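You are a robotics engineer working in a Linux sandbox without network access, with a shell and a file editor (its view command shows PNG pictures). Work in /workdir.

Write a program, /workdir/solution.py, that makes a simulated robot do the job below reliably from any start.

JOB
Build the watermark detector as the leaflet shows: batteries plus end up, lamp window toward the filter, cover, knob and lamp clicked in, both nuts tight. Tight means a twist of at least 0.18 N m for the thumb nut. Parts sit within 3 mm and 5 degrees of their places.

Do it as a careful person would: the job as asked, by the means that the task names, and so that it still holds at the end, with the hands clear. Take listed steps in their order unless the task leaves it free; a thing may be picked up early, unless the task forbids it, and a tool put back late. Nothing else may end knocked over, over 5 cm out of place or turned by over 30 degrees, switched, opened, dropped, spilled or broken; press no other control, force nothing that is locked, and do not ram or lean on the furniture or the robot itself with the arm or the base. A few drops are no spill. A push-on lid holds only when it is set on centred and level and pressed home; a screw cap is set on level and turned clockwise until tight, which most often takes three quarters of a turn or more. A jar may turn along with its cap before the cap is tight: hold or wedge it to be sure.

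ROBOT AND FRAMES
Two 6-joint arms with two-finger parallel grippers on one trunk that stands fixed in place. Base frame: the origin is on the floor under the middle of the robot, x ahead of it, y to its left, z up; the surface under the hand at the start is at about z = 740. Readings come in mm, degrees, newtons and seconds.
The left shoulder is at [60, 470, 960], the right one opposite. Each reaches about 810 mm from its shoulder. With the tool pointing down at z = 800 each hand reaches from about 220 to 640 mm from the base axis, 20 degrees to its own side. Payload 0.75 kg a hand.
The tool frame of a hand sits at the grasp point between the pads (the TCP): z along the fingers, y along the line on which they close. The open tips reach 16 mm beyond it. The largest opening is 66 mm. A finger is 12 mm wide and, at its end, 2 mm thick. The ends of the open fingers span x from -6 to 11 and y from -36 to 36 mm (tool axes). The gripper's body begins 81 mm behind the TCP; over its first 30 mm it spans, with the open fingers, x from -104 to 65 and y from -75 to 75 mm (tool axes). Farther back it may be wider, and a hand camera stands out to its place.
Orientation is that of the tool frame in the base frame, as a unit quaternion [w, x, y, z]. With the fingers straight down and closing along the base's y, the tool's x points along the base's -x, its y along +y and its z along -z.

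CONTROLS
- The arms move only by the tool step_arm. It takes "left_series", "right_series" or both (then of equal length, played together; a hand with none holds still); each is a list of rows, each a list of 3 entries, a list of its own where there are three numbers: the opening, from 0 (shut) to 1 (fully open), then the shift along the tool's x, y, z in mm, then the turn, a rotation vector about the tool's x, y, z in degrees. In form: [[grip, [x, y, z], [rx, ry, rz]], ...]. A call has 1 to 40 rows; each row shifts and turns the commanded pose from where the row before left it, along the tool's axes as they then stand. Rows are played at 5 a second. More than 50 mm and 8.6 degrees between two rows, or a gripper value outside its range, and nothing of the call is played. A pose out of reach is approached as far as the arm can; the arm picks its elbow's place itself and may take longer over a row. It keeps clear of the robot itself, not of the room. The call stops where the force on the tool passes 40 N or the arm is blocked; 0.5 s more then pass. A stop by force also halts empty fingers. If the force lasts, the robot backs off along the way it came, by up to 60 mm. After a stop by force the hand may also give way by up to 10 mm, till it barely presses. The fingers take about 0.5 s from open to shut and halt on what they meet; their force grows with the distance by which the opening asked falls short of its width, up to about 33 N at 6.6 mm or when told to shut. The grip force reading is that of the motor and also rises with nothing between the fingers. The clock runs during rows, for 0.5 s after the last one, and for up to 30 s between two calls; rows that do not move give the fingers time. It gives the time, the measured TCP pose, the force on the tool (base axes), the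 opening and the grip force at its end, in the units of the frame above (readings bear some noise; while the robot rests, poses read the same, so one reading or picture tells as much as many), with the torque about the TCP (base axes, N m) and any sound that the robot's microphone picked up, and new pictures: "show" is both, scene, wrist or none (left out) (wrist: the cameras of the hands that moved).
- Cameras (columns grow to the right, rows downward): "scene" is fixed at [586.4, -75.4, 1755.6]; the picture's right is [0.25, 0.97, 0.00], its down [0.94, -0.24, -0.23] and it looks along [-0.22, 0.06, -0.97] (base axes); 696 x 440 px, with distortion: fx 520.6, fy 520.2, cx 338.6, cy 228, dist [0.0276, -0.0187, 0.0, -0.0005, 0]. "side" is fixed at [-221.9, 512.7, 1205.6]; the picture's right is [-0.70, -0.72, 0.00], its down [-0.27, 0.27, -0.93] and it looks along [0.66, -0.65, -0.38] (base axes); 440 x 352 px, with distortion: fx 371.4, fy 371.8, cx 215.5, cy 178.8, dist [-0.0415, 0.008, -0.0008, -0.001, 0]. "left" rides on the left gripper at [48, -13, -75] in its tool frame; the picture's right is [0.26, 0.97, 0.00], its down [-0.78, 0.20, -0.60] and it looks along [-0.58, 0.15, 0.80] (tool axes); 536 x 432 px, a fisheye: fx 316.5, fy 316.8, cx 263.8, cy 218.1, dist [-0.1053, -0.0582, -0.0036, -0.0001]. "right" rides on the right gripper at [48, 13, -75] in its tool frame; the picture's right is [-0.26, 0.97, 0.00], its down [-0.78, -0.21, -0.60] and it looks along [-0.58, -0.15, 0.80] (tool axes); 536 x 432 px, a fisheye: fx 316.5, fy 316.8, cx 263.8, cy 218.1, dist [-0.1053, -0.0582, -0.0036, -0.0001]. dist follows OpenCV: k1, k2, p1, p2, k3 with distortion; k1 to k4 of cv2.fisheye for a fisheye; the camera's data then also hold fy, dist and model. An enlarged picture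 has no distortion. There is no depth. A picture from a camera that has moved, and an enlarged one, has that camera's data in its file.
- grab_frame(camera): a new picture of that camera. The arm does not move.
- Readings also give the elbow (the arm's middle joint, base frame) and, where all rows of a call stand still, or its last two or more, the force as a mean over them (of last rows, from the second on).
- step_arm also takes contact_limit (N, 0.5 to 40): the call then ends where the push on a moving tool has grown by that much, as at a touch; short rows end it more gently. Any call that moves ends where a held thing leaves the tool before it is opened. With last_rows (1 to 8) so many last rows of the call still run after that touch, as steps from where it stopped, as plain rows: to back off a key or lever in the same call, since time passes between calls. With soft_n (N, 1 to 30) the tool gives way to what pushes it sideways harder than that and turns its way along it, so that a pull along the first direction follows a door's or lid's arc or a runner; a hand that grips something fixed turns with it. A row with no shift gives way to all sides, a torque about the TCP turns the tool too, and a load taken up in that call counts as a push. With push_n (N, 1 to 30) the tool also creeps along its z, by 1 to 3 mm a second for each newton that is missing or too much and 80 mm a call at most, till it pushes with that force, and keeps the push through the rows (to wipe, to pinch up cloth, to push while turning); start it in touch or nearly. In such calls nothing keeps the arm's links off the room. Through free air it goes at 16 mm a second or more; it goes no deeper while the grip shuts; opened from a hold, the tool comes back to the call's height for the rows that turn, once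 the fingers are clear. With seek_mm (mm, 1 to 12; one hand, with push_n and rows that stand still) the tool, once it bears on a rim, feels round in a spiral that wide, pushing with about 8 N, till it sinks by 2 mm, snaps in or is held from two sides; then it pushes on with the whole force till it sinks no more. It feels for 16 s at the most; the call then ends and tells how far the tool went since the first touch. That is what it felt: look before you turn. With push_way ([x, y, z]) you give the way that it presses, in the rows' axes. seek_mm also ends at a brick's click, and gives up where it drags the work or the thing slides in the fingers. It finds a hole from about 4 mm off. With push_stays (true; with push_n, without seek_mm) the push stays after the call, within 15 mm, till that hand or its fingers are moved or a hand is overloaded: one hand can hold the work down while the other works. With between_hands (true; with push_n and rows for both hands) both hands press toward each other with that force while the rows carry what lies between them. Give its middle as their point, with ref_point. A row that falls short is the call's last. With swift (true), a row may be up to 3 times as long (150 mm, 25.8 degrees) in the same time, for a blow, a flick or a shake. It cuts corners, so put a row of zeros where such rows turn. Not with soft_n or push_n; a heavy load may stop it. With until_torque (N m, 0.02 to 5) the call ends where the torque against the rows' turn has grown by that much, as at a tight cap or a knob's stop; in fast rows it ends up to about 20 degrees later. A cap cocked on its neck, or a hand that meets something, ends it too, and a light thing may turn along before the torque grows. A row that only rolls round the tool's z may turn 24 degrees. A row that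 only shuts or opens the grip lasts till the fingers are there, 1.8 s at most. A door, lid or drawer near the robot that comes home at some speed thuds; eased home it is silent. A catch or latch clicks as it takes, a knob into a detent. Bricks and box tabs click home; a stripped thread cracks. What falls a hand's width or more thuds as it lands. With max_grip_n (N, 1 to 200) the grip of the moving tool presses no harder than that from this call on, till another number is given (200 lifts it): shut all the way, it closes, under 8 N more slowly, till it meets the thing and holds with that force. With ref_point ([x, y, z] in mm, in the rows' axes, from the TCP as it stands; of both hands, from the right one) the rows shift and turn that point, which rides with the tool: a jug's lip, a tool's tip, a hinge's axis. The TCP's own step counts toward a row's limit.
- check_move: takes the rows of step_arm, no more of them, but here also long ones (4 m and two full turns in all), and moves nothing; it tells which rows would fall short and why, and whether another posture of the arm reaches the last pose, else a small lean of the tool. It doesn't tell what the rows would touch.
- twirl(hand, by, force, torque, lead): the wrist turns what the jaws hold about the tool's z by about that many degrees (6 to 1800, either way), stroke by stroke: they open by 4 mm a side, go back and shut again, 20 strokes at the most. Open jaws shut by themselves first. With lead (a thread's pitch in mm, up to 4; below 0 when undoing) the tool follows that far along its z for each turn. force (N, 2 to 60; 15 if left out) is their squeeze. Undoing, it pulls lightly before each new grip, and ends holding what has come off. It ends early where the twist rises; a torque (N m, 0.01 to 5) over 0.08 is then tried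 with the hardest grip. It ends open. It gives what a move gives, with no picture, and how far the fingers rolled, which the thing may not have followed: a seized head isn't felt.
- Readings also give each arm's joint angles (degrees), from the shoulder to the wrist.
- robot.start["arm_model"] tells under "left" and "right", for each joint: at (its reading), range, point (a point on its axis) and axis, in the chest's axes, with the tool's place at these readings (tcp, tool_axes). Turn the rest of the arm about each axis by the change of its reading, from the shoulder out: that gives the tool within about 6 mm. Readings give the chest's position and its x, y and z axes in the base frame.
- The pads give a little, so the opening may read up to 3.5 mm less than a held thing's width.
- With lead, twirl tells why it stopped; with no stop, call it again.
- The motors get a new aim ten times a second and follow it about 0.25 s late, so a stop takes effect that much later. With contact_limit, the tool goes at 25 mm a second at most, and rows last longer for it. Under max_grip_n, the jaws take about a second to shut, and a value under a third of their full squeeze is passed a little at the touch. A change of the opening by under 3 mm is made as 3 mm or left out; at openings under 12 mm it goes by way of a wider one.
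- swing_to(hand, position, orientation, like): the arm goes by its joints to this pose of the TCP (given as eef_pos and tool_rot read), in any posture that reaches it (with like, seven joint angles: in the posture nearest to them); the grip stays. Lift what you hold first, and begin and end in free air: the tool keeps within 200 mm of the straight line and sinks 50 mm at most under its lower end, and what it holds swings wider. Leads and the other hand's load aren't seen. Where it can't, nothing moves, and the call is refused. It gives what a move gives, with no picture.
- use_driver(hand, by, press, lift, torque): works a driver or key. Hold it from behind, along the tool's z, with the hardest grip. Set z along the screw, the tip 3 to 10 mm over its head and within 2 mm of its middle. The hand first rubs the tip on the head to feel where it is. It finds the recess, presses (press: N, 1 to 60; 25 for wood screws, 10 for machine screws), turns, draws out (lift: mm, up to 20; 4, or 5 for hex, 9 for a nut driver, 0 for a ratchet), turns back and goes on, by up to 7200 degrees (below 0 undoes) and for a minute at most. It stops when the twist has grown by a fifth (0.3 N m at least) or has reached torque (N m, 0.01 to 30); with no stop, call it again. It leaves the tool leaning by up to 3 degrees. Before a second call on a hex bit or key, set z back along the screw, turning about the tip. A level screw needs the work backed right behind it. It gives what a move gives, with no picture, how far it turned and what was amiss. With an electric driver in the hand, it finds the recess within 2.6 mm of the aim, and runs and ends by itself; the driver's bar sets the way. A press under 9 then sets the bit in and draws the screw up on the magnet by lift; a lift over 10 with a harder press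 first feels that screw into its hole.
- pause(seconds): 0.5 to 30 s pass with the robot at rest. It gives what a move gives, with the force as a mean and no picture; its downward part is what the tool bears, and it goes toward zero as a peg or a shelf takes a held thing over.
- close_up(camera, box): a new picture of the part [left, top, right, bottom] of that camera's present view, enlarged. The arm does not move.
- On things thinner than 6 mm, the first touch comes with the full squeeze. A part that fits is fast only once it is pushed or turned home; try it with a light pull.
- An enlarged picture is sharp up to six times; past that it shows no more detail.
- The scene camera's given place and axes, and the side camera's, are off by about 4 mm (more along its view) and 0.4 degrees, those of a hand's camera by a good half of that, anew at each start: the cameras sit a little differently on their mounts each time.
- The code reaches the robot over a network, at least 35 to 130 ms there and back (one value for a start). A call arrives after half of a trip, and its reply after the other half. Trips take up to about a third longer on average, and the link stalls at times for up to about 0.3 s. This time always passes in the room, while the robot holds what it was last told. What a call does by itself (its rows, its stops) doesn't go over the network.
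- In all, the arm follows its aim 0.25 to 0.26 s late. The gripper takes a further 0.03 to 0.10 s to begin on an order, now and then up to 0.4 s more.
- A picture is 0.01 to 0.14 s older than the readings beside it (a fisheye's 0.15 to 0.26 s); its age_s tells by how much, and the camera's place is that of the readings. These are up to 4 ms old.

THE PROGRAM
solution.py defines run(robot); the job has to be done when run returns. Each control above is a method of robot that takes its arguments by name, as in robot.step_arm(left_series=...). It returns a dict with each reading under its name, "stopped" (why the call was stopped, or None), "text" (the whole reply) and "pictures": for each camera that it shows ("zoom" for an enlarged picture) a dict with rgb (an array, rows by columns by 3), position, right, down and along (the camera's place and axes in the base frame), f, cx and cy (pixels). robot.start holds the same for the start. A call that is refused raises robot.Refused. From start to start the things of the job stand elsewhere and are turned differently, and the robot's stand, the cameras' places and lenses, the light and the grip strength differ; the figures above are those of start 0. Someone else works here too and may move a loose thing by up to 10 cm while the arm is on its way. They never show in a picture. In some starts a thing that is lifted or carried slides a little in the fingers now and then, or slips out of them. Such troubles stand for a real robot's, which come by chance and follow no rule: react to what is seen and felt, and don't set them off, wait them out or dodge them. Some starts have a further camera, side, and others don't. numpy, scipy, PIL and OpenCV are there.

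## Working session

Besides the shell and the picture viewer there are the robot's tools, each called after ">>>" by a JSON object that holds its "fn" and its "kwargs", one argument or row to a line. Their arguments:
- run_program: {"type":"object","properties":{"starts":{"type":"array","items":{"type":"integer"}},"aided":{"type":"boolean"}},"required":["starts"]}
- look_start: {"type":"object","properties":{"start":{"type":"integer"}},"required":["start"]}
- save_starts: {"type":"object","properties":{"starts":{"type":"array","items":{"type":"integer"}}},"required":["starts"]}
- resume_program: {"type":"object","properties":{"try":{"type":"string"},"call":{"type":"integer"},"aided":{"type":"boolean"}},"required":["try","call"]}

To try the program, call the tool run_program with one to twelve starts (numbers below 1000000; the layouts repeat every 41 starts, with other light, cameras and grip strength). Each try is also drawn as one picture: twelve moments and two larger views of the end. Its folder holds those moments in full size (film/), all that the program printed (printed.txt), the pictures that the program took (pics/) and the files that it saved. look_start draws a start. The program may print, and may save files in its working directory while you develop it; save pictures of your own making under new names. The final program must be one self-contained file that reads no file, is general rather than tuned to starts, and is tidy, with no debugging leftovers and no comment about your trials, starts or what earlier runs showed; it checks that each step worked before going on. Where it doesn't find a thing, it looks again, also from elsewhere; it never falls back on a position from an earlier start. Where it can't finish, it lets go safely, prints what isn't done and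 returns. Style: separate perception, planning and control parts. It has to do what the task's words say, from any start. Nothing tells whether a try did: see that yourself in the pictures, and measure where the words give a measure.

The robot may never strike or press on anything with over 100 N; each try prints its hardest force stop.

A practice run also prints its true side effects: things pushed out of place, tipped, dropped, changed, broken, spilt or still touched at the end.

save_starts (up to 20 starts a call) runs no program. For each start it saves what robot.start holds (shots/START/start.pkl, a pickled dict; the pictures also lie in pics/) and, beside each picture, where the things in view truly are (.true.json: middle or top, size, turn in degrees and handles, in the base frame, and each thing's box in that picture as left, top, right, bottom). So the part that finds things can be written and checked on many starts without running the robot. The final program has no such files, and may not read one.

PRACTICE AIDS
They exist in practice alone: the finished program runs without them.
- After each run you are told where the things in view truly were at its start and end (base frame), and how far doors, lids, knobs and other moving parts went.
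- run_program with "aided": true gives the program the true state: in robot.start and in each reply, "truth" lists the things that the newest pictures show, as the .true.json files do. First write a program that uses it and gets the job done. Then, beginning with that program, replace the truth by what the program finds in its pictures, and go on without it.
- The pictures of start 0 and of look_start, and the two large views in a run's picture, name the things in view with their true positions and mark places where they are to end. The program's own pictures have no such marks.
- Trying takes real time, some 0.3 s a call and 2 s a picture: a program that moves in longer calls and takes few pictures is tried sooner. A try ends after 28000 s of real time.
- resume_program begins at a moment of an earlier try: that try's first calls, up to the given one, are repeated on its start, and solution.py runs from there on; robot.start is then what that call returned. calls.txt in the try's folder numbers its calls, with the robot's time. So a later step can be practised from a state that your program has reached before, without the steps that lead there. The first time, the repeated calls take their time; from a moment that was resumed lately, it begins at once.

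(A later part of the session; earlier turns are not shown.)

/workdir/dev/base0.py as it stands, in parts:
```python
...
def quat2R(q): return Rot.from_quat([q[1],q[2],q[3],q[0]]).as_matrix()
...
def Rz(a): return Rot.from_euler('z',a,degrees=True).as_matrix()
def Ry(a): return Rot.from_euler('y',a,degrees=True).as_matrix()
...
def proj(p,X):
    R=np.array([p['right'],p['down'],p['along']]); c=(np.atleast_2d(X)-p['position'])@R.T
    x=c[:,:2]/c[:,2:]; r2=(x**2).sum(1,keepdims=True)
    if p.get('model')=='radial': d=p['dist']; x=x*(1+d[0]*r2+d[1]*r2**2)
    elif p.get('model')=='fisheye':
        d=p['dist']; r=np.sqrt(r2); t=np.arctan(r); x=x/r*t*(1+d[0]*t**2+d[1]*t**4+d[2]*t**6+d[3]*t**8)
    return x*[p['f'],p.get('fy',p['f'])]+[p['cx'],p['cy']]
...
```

>>> {"fn": "run_program", "kwargs": {
  "starts": [0,4,11],
  "aided": true
}}

```text
start 0: the program ran to its end; ended at 164 s after 96 calls; force stops 0; side effects: none; picture: runs/006_start0/film.png
truly, at the start (base frame, mm): detector case middle [446.0, -25.0, 792.0], turned -88.0 degrees; anvil plate middle [342.0, -177.0, 746.0], turned -68.0 degrees; stamp carrier middle [292.0, -88.0, 745.0], turned 142.0 degrees; acrylic block middle [326.0, -274.0, 754.0], turned 118.0 degrees; pressure bridge middle [440.0, -302.0, 744.0], turned 84.0 degrees; battery middle [272.0, -14.0, 765.0], turned 118.0 degrees; battery middle [534.0, 129.0, 765.0], turned 0.0 degrees; orange filter middle [580.0, 212.0, 775.0], turned -106.0 degrees; thumb nut middle [327.0, -1.0, 747.0], turned 52.0 degrees; thumb nut middle [396.0, 105.0, 747.0], turned -170.0 degrees; battery cover middle [490.0, 244.0, 760.0], turned 95.0 degrees; plug-in lamp middle [583.0, -102.0, 766.0], turned -98.0 degrees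; dimmer knob middle [343.0, 161.0, 748.0], turned 134.0 degrees; filter stand middle [580.0, 212.0, 748.0], turned -106.0 degrees; title plate middle [400.0, 415.0, 754.0], turned -90.0 degrees; cover rack middle [445.0, 415.0, 745.0], turned -90.0 degrees
truly, at the end (base frame, mm): detector case middle [446.0, -25.0, 792.0], turned -88.0 degrees; anvil plate middle [342.0, -177.0, 746.0], turned -68.0 degrees; stamp carrier middle [292.0, -88.0, 745.0], turned 142.0 degrees; acrylic block middle [326.0, -274.0, 754.0], turned 118.0 degrees; pressure bridge middle [440.0, -302.0, 744.0], turned 84.0 degrees; battery middle [272.0, -14.0, 765.0], turned 118.0 degrees; battery middle [534.0, 129.0, 765.0], turned 0.0 degrees; orange filter middle [580.0, 212.0, 775.0], turned -106.0 degrees; thumb nut middle [327.0, -1.0, 747.0], turned 52.0 degrees; thumb nut middle [396.0, 105.0, 747.0], turned -170.0 degrees; battery cover middle [490.0, 244.0, 760.0], turned 95.0 degrees; plug-in lamp middle [583.0, -102.0, 766.0], turned -98.0 degrees; dimmer knob middle [343.0, 161.0, 748.0], turned 134.0 degrees; title plate middle [400.0, 415.0, 754.0], turned -90.0 degrees; cover rack middle [445.0, 415.0, 745.0], turned -90.0 degrees; orange album leaf middle [343.0, 595.0, 753.0], turned -90.0 degrees
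wall 1798104706.6511095
time_s: 3.5
left_eef_pos: [251.0, 399.4, 1046.2]
left_tool_rot: [-0.012, 0.171, 0.985, 0.002]
left_ft_force: [2.6, -0.4, 1.4]
left_ft_torque: [0.05, 0.11, 0.0]
left_finger_gap: 65.9
left_grip_force: 0.0
left_joint angles: [20.2, -28.6, 0.0, 119.8, 0.1, 90.3, 0.4]
left_elbow: [-26.0, 502.2, 1252.3]
right_eef_pos: [251.5, -398.2, 1047.6]
right_tool_rot: [-0.008, -0.171, 0.985, -0.002]
right_ft_force: [2.0, 1.1, 1.4]
right_ft_torque: [-0.05, 0.06, 0.0]
right_finger_gap: 65.9
right_grip_force: 0.1
right_joint angles: [20.6, -28.8, 0.0, 119.6, 0.0, 90.1, 0.8]
right_elbow: [-26.1, -501.9, 1252.0]
chest position: [-0.0, 0.0, 960.0]
chest axes: [[1.0, -0.0001, 0.0], [0.0001, 1.0, 0.0], [0.0, 0.0, 1.0]]
wall 1798104861.7823346

start 4: the program ran to its end; ended at 168 s after 96 calls; force stops 0; side effects: none; picture: runs/006_start4/film.png
truly, at the start (base frame, mm): detector case middle [449.0, -77.0, 792.0], turned -89.0 degrees; anvil plate middle [433.0, -355.0, 746.0], turned -81.0 degrees; stamp carrier middle [521.0, -284.0, 745.0], turned 30.0 degrees; acrylic block middle [293.0, -177.0, 754.0], turned -105.0 degrees; pressure bridge middle [300.0, -297.0, 744.0], turned -55.0 degrees; battery middle [350.0, 7.0, 765.0], turned 103.0 degrees; battery middle [618.0, 143.0, 765.0], turned -122.0 degrees; orange filter middle [464.0, 139.0, 775.0], turned -121.0 degrees; thumb nut middle [266.0, 112.0, 747.0], turned -68.0 degrees; thumb nut middle [448.0, 249.0, 747.0], turned -76.0 degrees; battery cover middle [590.0, -40.0, 760.0], turned 163.0 degrees; plug-in lamp middle [297.0, 57.0, 766.0], turned 83.0 degrees; dimmer knob middle [430.0, 69.0, 748.0], turned 113.0 degrees; filter stand middle [464.0, 139.0, 748.0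], turned -121.0 degrees; title plate middle [400.0, 365.0, 754.0], turned -90.0 degrees; cover rack middle [445.0, 365.0, 745.0], turned -90.0 degrees
truly, at the end (base frame, mm): detector case middle [449.0, -77.0, 792.0], turned -89.0 degrees; anvil plate middle [433.0, -355.0, 746.0], turned -81.0 degrees; stamp carrier middle [521.0, -284.0, 745.0], turned 30.0 degrees; acrylic block middle [293.0, -177.0, 754.0], turned -105.0 degrees; pressure bridge middle [300.0, -297.0, 744.0], turned -55.0 degrees; battery middle [350.0, 7.0, 765.0], turned 103.0 degrees; battery middle [618.0, 143.0, 765.0], turned -122.0 degrees; orange filter middle [464.0, 139.0, 775.0], turned -121.0 degrees; thumb nut middle [266.0, 112.0, 747.0], turned -68.0 degrees; thumb nut middle [448.0, 249.0, 747.0], turned -76.0 degrees; battery cover middle [590.0, -40.0, 760.0], turned 163.0 degrees; plug-in lamp middle [297.0, 57.0, 766.0], turned 83.0 degrees; dimmer knob middle [430.0, 69.0, 748.0], turned 113.0 degrees; title plate middle [400.0, 365.0, 754.0], turned -90.0 degrees; orange album leaf middle [343.0, 545.0, 753.0], turned -90.0 degrees; cover rack middle [445.0, 365.0, 745.0], turned -90.0 degrees
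wall 1798104709.004346
time_s: 3.4
left_eef_pos: [252.1, 398.1, 1046.3]
left_tool_rot: [-0.007, 0.174, 0.985, 0.002]
left_ft_force: [2.0, -1.0, 0.6]
left_ft_torque: [-0.06, -0.06, 0.02]
left_finger_gap: 66.0
left_grip_force: 0.0
left_joint angles: [20.6, -28.6, 0.0, 119.7, -0.1, 89.8, 0.6]
left_elbow: [-26.0, 502.0, 1252.1]
right_eef_pos: [251.2, -398.6, 1046.7]
right_tool_rot: [-0.01, -0.174, 0.985, -0.003]
right_ft_force: [2.1, 0.7, 1.5]
right_ft_torque: [-0.04, 0.06, 0.04]
right_finger_gap: 66.0
right_grip_force: 0.1
right_joint angles: [20.6, -28.6, 0.0, 119.7, -0.1, 90.2, 0.5]
right_elbow: [-26.0, -502.1, 1251.9]
chest position: [0.0, -0.0, 960.0]
chest axes: [[1.0, -0.0001, 0.0], [0.0001, 1.0, 0.0], [0.0, 0.0, 1.0]]
wall 1798104864.176678

start 11: the program ran to its end; ended at 163 s after 96 calls; force stops 0; side effects: none; picture: runs/006_start11/film.png
truly, at the start (base frame, mm): detector case middle [406.0, 37.0, 792.0], turned -87.0 degrees; anvil plate middle [289.0, -127.0, 746.0], turned 96.0 degrees; stamp carrier middle [332.0, -199.0, 745.0], turned 175.0 degrees; acrylic block middle [280.0, 148.0, 754.0], turned -101.0 degrees; pressure bridge middle [473.0, -168.0, 744.0], turned -52.0 degrees; battery middle [288.0, 260.0, 765.0], turned 15.0 degrees; battery middle [523.0, 79.0, 765.0], turned 1.0 degrees; orange filter middle [517.0, 285.0, 775.0], turned -118.0 degrees; thumb nut middle [469.0, 181.0, 747.0], turned -56.0 degrees; thumb nut middle [312.0, -290.0, 747.0], turned -149.0 degrees; battery cover middle [534.0, -52.0, 760.0], turned 53.0 degrees; plug-in lamp middle [424.0, 261.0, 766.0], turned -22.0 degrees; dimmer knob middle [549.0, 152.0, 748.0], turned -177.0 degrees; filter stand middle [517.0, 285.0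, 748.0], turned -118.0 degrees; detector leaflet middle [711.0, -21.0, 873.0], turned -88.0 degrees; title plate middle [350.0, 465.0, 754.0], turned -90.0 degrees
truly, at the end (base frame, mm): detector case middle [406.0, 37.0, 792.0], turned -87.0 degrees; anvil plate middle [289.0, -127.0, 746.0], turned 96.0 degrees; stamp carrier middle [332.0, -199.0, 745.0], turned 175.0 degrees; acrylic block middle [280.0, 148.0, 754.0], turned -101.0 degrees; pressure bridge middle [473.0, -168.0, 744.0], turned -52.0 degrees; battery middle [288.0, 260.0, 765.0], turned 15.0 degrees; battery middle [523.0, 79.0, 765.0], turned 1.0 degrees; orange filter middle [517.0, 285.0, 775.0], turned -118.0 degrees; thumb nut middle [469.0, 181.0, 747.0], turned -56.0 degrees; thumb nut middle [312.0, -290.0, 747.0], turned -149.0 degrees; battery cover middle [534.0, -52.0, 760.0], turned 53.0 degrees; plug-in lamp middle [424.0, 261.0, 766.0], turned -22.0 degrees; dimmer knob middle [549.0, 152.0, 748.0], turned -177.0 degrees; title plate middle [350.0, 465.0, 754.0], turned -90.0 degrees; cover rack middle [395.0, 465.0, 745.0], turned -90.0 degrees; album cover middle [435.0, 465.0, 753.0], turned -90.0 degrees
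wall 1798104706.6666412
time_s: 3.2
left_eef_pos: [251.0, 399.7, 1045.7]
left_tool_rot: [-0.012, 0.174, 0.985, 0.0]
left_ft_force: [2.2, -2.2, 1.3]
left_ft_torque: [0.04, 0.02, -0.02]
left_finger_gap: 65.9
left_grip_force: 0.1
left_joint angles: [20.1, -28.7, 0.0, 119.9, 0.2, 90.2, 0.0]
left_elbow: [-26.0, 500.9, 1251.9]
right_eef_pos: [252.8, -398.1, 1046.9]
right_tool_rot: [-0.006, -0.17, 0.985, 0.0]
right_ft_force: [2.2, 1.3, 0.1]
right_ft_torque: [0.06, -0.04, -0.01]
right_finger_gap: 65.9
right_grip_force: 0.1
right_joint angles: [20.3, -28.7, 0.0, 119.6, 0.1, 89.8, 0.7]
right_elbow: [-26.1, -502.1, 1252.3]
chest position: [0.0, -0.1, 960.0]
chest axes: [[1.0, -0.0001, 0.0], [0.0001, 1.0, 0.0], [0.0, 0.0, 1.0]]
wall 1798104861.3167036
```

```bash
cd /workdir; cat > dev/kinfit.py <<'E'
import pickle,sys,numpy as np
sys.path.insert(0,'dev')
from base0 import *
from scipy.optimize import least_squares
np.set_printoptions(suppress=True,linewidth=200,precision=2)
def Rx(a): return Rot.from_euler('x',a,degrees=True).as_matrix()
def fk(q,sg,P):
    # q: base az, shoulder, elbow, roll, pitch, roll
    a,b,c,d,x0,y0,z0=P
    R=Rz(q[0])@Ry(q[1]); p=np.array([x0,y0*sg,z0])+R@[a,0,b]
    R=R@Ry(q[2]); p=p+R@[0,0,c]
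    R=R@Rz(q[3])@Ry(q[4]); p=p+R@[0,0,d]
    return p,R@Rz(q[5])
def myq(r,s):
    j=r[s+'_joint angles']; sg=1 if s=='left' else -1
    return np.array([-sg*j[0],j[1],j[3],-sg*j[4],j[5],-sg*j[6]])
logs={n:pickle.load(open(f'runs/006_start{n}/log.pkl','rb')) for n in(0,4,11)}
al=[e for l in logs.values() for e in l]
def res(P): return np.concatenate([fk(myq(r,s),1 if s=='left' else -1,P)[0]-r[s+'_eef_pos'] for s,_,_,r,_ in al])
o=least_squares(res,[60,300,300,200,60,470,960]); print(o.x,o.fun.std()); P=o.x
print(np.std([Rot.from_matrix(fk(myq(r,s),1 if s=='left' else -1,P)[1].T@quat2R(r[s+'_tool_rot'])).as_rotvec(degrees=True) for s,_,_,r,_ in al],0))
def ik(p,R,sg,q0):
    return least_squares(lambda q:np.r_[fk(q,sg,P)[0]-p,3*Rot.from_matrix(fk(q,sg,P)[1].T@R).as_rotvec(degrees=True)],q0).x
for n in (0,):
  pq=None
  for s,cp,cR,r,k in logs[n][1:56]:
    sg=1 if s=='left' else -1
    q=ik(r[s+'_eef_pos'],quat2R(r[s+'_tool_rot']),sg,myq(r,s)); qc=ik(cp,cR,sg,q)
    if pq is not None: print(s[0],'dq',' '.join('%6.2f'%v for v in q-pq),'| e',' '.join('%5.2f'%v for v in qc-q),'|',(r[s+'_eef_pos']-cp).round(1),r[s+'_ft_force'])
    pq=q
E
python3 dev/kinfit.py
```

```text
[ 59.53 300.03 300.01 199.85  60.05 469.99 960.06] 0.2563184001070259
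[0.05 0.06 0.07]
r dq  27.11  72.22 -68.15   3.86  -5.62 -65.14 | e  0.17 -0.69 -0.26  0.13 -0.34 -0.09 | [-0.3 -3.4 -8.1] [-4.1, -4.8, -1.1]
r dq   0.18   1.37  -6.00  -4.45  10.58  55.85 | e -0.15 -0.58 -0.54  0.04 -0.10  0.10 | [-2.6 -0.9 -8. ] [-4.3, -6.1, -2.0]
r dq   5.16 -13.81  28.42   2.95 -20.51 -28.02 | e  0.10 -2.61 -0.09  0.20 -0.04 -0.47 | [ -0.1  -2.7 -23.2] [3.4, 4.2, -0.1]
r dq  -4.03  -9.82  14.25  -4.12  -3.62  78.00 | e -0.05 -2.45  0.06 -0.21 -0.00  0.46 | [ -1.5  -0.1 -18.8] [2.7, 4.2, -0.2]
r dq  -4.24  -2.77   3.88  26.63  -6.57 -122.87 | e -0.19  0.06 -1.20  0.22  0.69 -0.05 | [-3.1 -2.4 -6.1] [-3.3, -2.2, -0.1]
r dq  16.84   4.98  -4.72 -48.55  -4.38 151.57 | e  0.06 -0.36 -0.61 -0.40  0.06  0.13 | [-2.1 -2.6 -7. ] [-2.4, -3.8, -0.3]
r dq -16.13  -8.82   8.70  33.69   2.37 -116.51 | e -0.14 -1.87 -0.89  0.16  0.24 -0.13 | [ -3.4  -2.7 -19.2] [-0.3, -0.6, -2.5]
r dq  11.58   4.73  -9.36  -9.32  15.19  59.71 | e -0.01  0.07 -1.13  0.10  0.63  0.04 | [-1.6 -2.9 -5.1] [-2.0, -3.9, -1.2]
r dq  -0.40   8.73 -12.38 -15.09 -13.22  32.43 | e  0.03 -0.20 -0.80 -0.23 -0.32  0.06 | [-2.8 -3.7 -7.1] [-3.5, -4.5, -1.1]
r dq  -0.96  -4.49   7.68  -2.68   2.11  15.22 | e -0.06 -2.48  0.07 -0.49  0.23  0.31 | [ -1.3   1.7 -21.3] [1.6, 3.7, -1.4]
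r dq  -3.14  15.04 -22.48  17.39  15.96 -99.88 | e -0.03 -0.36 -0.80  0.18  0.16 -0.15 | [-1.6 -2.6 -7.5] [-4.5, -5.0, -1.8]
r dq -14.65   0.15  -4.86   7.48   3.36 -25.30 | e -0.27 -2.19 -1.47  0.48  0.59 -0.30 | [ -3.3  -1.4 -28.7] [-0.6, -0.6, -2.2]
r dq   0.44 -29.41  49.05   8.32 -30.64  14.60 | e  0.14 -2.10  0.11  0.01 -0.36  0.43 | [ -0.2  -1.3 -15.3] [3.8, 2.9, -0.3]
r dq  -1.85   3.45  -5.56   6.71   2.69 -16.10 | e -0.20  0.10 -1.08  0.32  0.39 -0.13 | [-3.8 -2.3 -5.6] [-3.9, -2.6, -0.9]
r dq  14.02  19.07 -28.23 -22.60  21.16  66.00 | e  0.09  0.08 -1.50 -0.20  0.75  0.18 | [-2.5 -3.2 -7. ] [-3.5, -4.7, -0.2]
r dq  -0.01   0.45  -0.40   0.05   0.31   0.24 | e  0.10 -0.25 -0.73 -0.24 -0.05 -0.06 | [-2.3 -2.8 -5.9] [-2.6, -3.3, 0.9]
r dq   0.02   0.13  -0.02  -0.05  -0.48   0.03 | e  0.07 -0.25 -0.35 -0.20 -0.07 -0.09 | [-1.3 -1.5 -4. ] [-1.5, -1.5, 0.8]
r dq   0.01   0.33  -0.09   0.00  -0.23   0.00 | e  0.07 -0.45  0.10 -0.20 -0.32 -0.10 | [-0.7 -0.7 -3.4] [-1.4, 0.6, 1.2]
r dq   0.03  -0.01   0.46  -0.05  -0.81   0.03 | e  0.04 -0.30 -0.01 -0.15  0.00 -0.13 | [-0.3 -0.1 -2.7] [0.5, 1.0, 1.5]
r dq  -0.03   0.06   0.31   0.06  -0.52  -0.05 | e  0.07 -0.22  0.03 -0.21  0.04 -0.08 | [ 0.   0.1 -1.8] [0.6, 0.8, 1.7]
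r dq   0.00  -0.02   0.09   0.00  -0.07   0.00 | e  0.07 -0.35 -0.40 -0.21  0.59 -0.08 | [-0.1  0.  -5.1] [0.1, 0.0, 1.2]
r dq  -0.00   0.04  -0.04  -0.01   0.52  -0.00 | e  0.07 -0.52 -0.71 -0.20  0.56 -0.08 | [-1.1 -1.3 -8.2] [-1.4, -1.7, -0.6]
r dq   0.00   0.06  -0.12   0.04   0.68  -0.00 | e  0.07 -0.72 -0.94 -0.24  0.38 -0.08 | [ -2.4  -2.6 -11.1] [-3.5, -2.9, -0.4]
r dq   0.01  -0.07  -0.23  -0.00   0.30   0.01 | e  0.06 -0.77 -1.08 -0.24  0.57 -0.09 | [ -2.4  -2.5 -12.3] [-2.2, -2.4, -0.5]
r dq   0.02   0.14  -0.29  -0.06   0.56  -0.08 | e  0.05 -1.03 -1.16 -0.18  0.50 -0.01 | [ -2.8  -3.1 -15. ] [-2.0, -2.2, -1.3]
r dq  -0.02   0.05  -0.59   0.05   0.64  -0.03 | e  0.07 -1.20 -0.96 -0.23  0.36  0.02 | [ -2.5  -2.8 -15.4] [-2.2, -2.4, -1.2]
r dq   0.06  -0.03  -0.44  -0.21   0.57   0.10 | e  0.02 -1.28 -0.91 -0.02  0.29 -0.08 | [ -2.3  -2.9 -15.9] [-1.7, -2.5, -1.7]
r dq   0.02  -0.02  -0.57   0.00   0.59   0.02 | e -0.00 -1.37 -0.74 -0.02  0.21 -0.10 | [ -2.1  -2.4 -15.8] [-2.7, -3.2, -1.0]
r dq  -0.04  -0.01  -0.38   0.05   0.49  -0.04 | e  0.03 -1.46 -0.77 -0.07  0.24 -0.05 | [ -2.   -2.5 -16.8] [-1.7, -2.1, -2.0]
r dq   0.02   0.07  -0.49  -0.05   0.57   0.03 | e  0.01 -1.63 -0.70 -0.02  0.18 -0.08 | [ -1.9  -2.4 -17.9] [-1.8, -2.2, -1.4]
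r dq  -0.00   0.02  -0.09  -0.00   0.07  -0.00 | e  0.01 -1.62 -0.47 -0.02 -0.07 -0.08 | [ -1.8  -2.3 -16.6] [-1.0, -2.2, -1.7]
r dq  -0.03  -0.11   0.17   0.05  -0.21  -0.04 | e  0.04 -1.48 -0.49 -0.07 -0.03 -0.04 | [ -1.7  -2.3 -15.5] [1.6, 1.1, 0.6]
r dq   0.02   0.03  -0.07  -0.05  -0.06   0.03 | e  0.02 -1.47 -0.29 -0.02 -0.14 -0.07 | [ -1.4  -1.9 -14.4] [1.9, 1.5, -0.1]
r dq  -0.13  -0.05   0.06  -0.05  -0.12  -0.12 | e -0.19 -1.42 -0.35  0.03 -0.02 -0.29 | [ -2.6  -0.7 -14.3] [1.4, 1.3, 0.6]
r dq  -0.32  -0.03   0.05  -0.01  -0.02  -0.21 | e -0.21 -1.39 -0.41  0.04  0.01 -0.42 | [ -2.8  -0.7 -14.3] [-0.1, -0.4, -1.1]
r dq  -0.30   0.01  -0.02  -0.01   0.01  -0.30 | e -0.24 -1.39 -0.41  0.05  0.01 -0.45 | [ -3.   -0.5 -14.3] [-0.3, -0.3, -0.4]
r dq  -0.35   0.03  -0.08  -0.01   0.04  -0.35 | e -0.23 -1.41 -0.36  0.06 -0.03 -0.44 | [ -2.8  -0.5 -14.2] [0.8, -0.2, 0.2]
r dq  -0.38   0.01  -0.01  -0.01   0.00  -0.38 | e -0.18 -1.39 -0.38  0.07 -0.02 -0.40 | [ -2.6  -0.8 -14.2] [0.5, 0.1, 0.1]
r dq   0.03  -0.01   0.02  -0.00  -0.01  -0.13 | e  0.13 -1.40 -0.37  0.08 -0.02  0.07 | [ -0.4  -2.6 -14.2] [1.1, 1.1, 0.2]
r dq   0.38  -0.01  -0.01   0.01   0.03   0.53 | e  0.08 -1.40 -0.33  0.06 -0.06 -0.13 | [ -0.7  -2.3 -14. ] [1.4, 1.7, 1.3]
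r dq   0.31  -0.01  -0.03   0.01   0.03   0.21 | e  0.11 -1.41 -0.28  0.05 -0.10  0.01 | [ -0.5  -2.4 -13.8] [0.3, 0.4, -0.6]
r dq   0.40  -0.01   0.08   0.01  -0.07   0.40 | e  0.05 -1.40 -0.35  0.04 -0.04 -0.05 | [ -1.   -2.1 -14.1] [1.5, 2.1, -0.3]
r dq   0.29  -0.04   0.07   0.01  -0.03   0.29 | e  0.10 -1.36 -0.42  0.03 -0.01 -0.00 | [ -0.8  -2.5 -14.1] [0.7, 0.8, 0.3]
r dq   0.33   0.06  -0.13   0.01   0.06   0.33 | e  0.10 -1.42 -0.29  0.02 -0.08  0.00 | [ -0.6  -2.3 -14. ] [0.8, -0.6, -0.6]
r dq   0.33  -0.12   0.23  -0.04  -0.21   0.44 | e  0.11 -1.30 -0.53  0.06  0.13 -0.10 | [ -0.6  -2.6 -14.1] [0.9, 0.6, 0.3]
r dq   0.34  -0.06   0.06   0.01  -0.00   0.34 | e  0.11 -1.23 -0.60  0.05  0.14 -0.10 | [ -0.8  -2.8 -13.9] [-0.5, 0.8, -0.5]
r dq   0.37   0.06  -0.07   0.01   0.00   0.26 | e  0.08 -1.28 -0.56  0.04  0.15 -0.02 | [ -0.9  -2.5 -14.1] [0.5, -0.5, 0.4]
r dq   0.32  -0.04  -0.04   0.01   0.07   0.32 | e  0.10 -1.22 -0.55  0.03  0.09 -0.01 | [ -0.8  -2.7 -13.6] [0.0, 0.2, 0.0]
r dq   0.07  -0.00  -0.02   0.00   0.02   0.07 | e -0.09 -1.23 -0.53  0.03  0.07 -0.19 | [ -2.1  -1.6 -13.5] [-0.6, -0.4, -0.1]
r dq  -0.00   0.03  -0.07  -0.00   0.04  -0.00 | e -0.20 -1.26 -0.45  0.03  0.02 -0.30 | [ -2.8  -0.9 -13.4] [-0.1, 0.7, -0.8]
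r dq  -0.08   0.01  -0.03  -0.00   0.02  -0.08 | e -0.23 -1.27 -0.41  0.03 -0.01 -0.33 | [ -3.   -0.7 -13.3] [-0.7, -1.7, -0.4]
r dq  -0.00  -0.08   0.09  -0.05  -0.12   0.00 | e -0.23 -1.20 -0.50  0.08  0.11 -0.34 | [ -2.8  -0.8 -13.1] [-0.3, 0.2, 0.3]
r dq  -0.02  -0.00   0.01  -0.00  -0.00  -0.02 | e -0.21 -1.19 -0.51  0.08  0.11 -0.32 | [ -2.7  -0.9 -13.1] [-0.3, -0.4, -0.8]
r dq  -0.01   0.01  -0.05   0.00   0.04   0.09 | e -0.20 -1.20 -0.46  0.08  0.07 -0.42 | [ -2.6  -0.9 -12.9] [-0.3, -0.8, -0.4]
```

```bash
cd /workdir; cat > dev/measure1.py <<'E'
import pickle,sys,numpy as np,cv2
sys.path.insert(0,'dev')
from base0 import *
from scipy.optimize import least_squares
np.set_printoptions(suppress=True,linewidth=200,precision=2)
log=pickle.load(open('runs/005_start0/log.pkl','rb'))
sc,si=[r['pictures']['zoom'] for c,n,r in log if 'case' in n]
def pr(p,x,X): return proj(p,Rot.from_rotvec(x[3:],degrees=True).apply(np.array(X,float))+x[:3])
A=np.array([(602,68),(139,195),(692,367),(220,500)])/1.2
B=(np.array([(1041,360),(1312,232),(890,274),(1046,415),(1311,281),(894,327),(1213,96),(1090,143)])-[835,0])/1.2
x0=np.array([446,-25,740,0,0,-88.])
def res(v):
    H=v[12]; s1=[v[13],v[15],104]; s2=[v[14],v[15],104]
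    return np.r_[(pr(sc,v[:6],[(-92,-60,H),(92,-60,H),(-92,60,H),(92,60,H),s1,s2])-np.r_[A,np.array([(230,259),(461,195)])/1.2]).ravel(),
      (pr(si,v[6:12],[(-92,-60,H),(92,-60,H),(-92,60,H),(-92,-60,0),(92,-60,0),(-92,60,0),s1,s2])-B).ravel(),(v[:6]-x0)/[8,8,8,.3,.3,1],(v[6:12]-x0)/[8,8,8,.3,.3,1]]
o=least_squares(res,np.r_[x0,x0,28,61,-21,-14]); v=o.x; print(v,o.fun)
H=v[12]
def tri(a,b):
    return least_squares(lambda X:np.r_[pr(sc,v[:6],[X])[0]-np.array(a)/1.2,pr(si,v[6:12],[X])[0]-(np.array(b)-[835,0])/1.2],[0,0,30]).x
print('shaft',tri((556,131),(1054,303)),'wall corner',tri((409,161),(1147,240)),tri((247,207),(1233,204)))
s=6
xs,ys=np.meshgrid(np.arange(-100,100,1/s),np.arange(68,-68,-1/s))
uv=pr(sc,v[:6],np.c_[xs.ravel(),ys.ravel(),np.full(xs.size,H)]).reshape(*xs.shape,2).astype(np.float32)
im=cv2.remap(sc['rgb'][...,::-1].copy(),uv,None,cv2.INTER_CUBIC)
for x in range(-90,100,10):
    cv2.putText(im,str(x),((x+100)*s-10,14),0,.45,(0,255,255))
    for y in range(-60,70,10): cv2.drawMarker(im,((x+100)*s,(68-y)*s),(0,255,255),cv2.MARKER_CROSS,7)
for y in range(-60,70,10): cv2.putText(im,str(y),(2,(68-y)*s+4),0,.45,(0,255,255))
cv2.imwrite('view/m.png',im)
E
python3 dev/measure1.py
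```

```text
[447.88 -26.43 736.77  -0.07   0.14 -88.72 449.45 -30.9  733.79   0.03  -0.14 -88.55  30.34  64.04 -20.44 -14.77] [-0.96  0.06  0.49 -0.41  0.54  0.33 -0.01  0.6  -0.   -0.37 -0.06 -0.2   1.   -0.38 -0.3  -0.16  0.05  0.39 -0.79  0.56  0.02  1.3   0.45  0.06 -0.15 -0.92 -0.33 -0.81  0.23 -0.18 -0.4  -0.23  0.45
 -0.72  0.43 -0.74 -0.78  0.11 -0.47 -0.55]
shaft [-66.78 -38.86  42.02] wall corner [ -8.74 -40.62  55.13] [ 53.58 -40.03  53.26]
```

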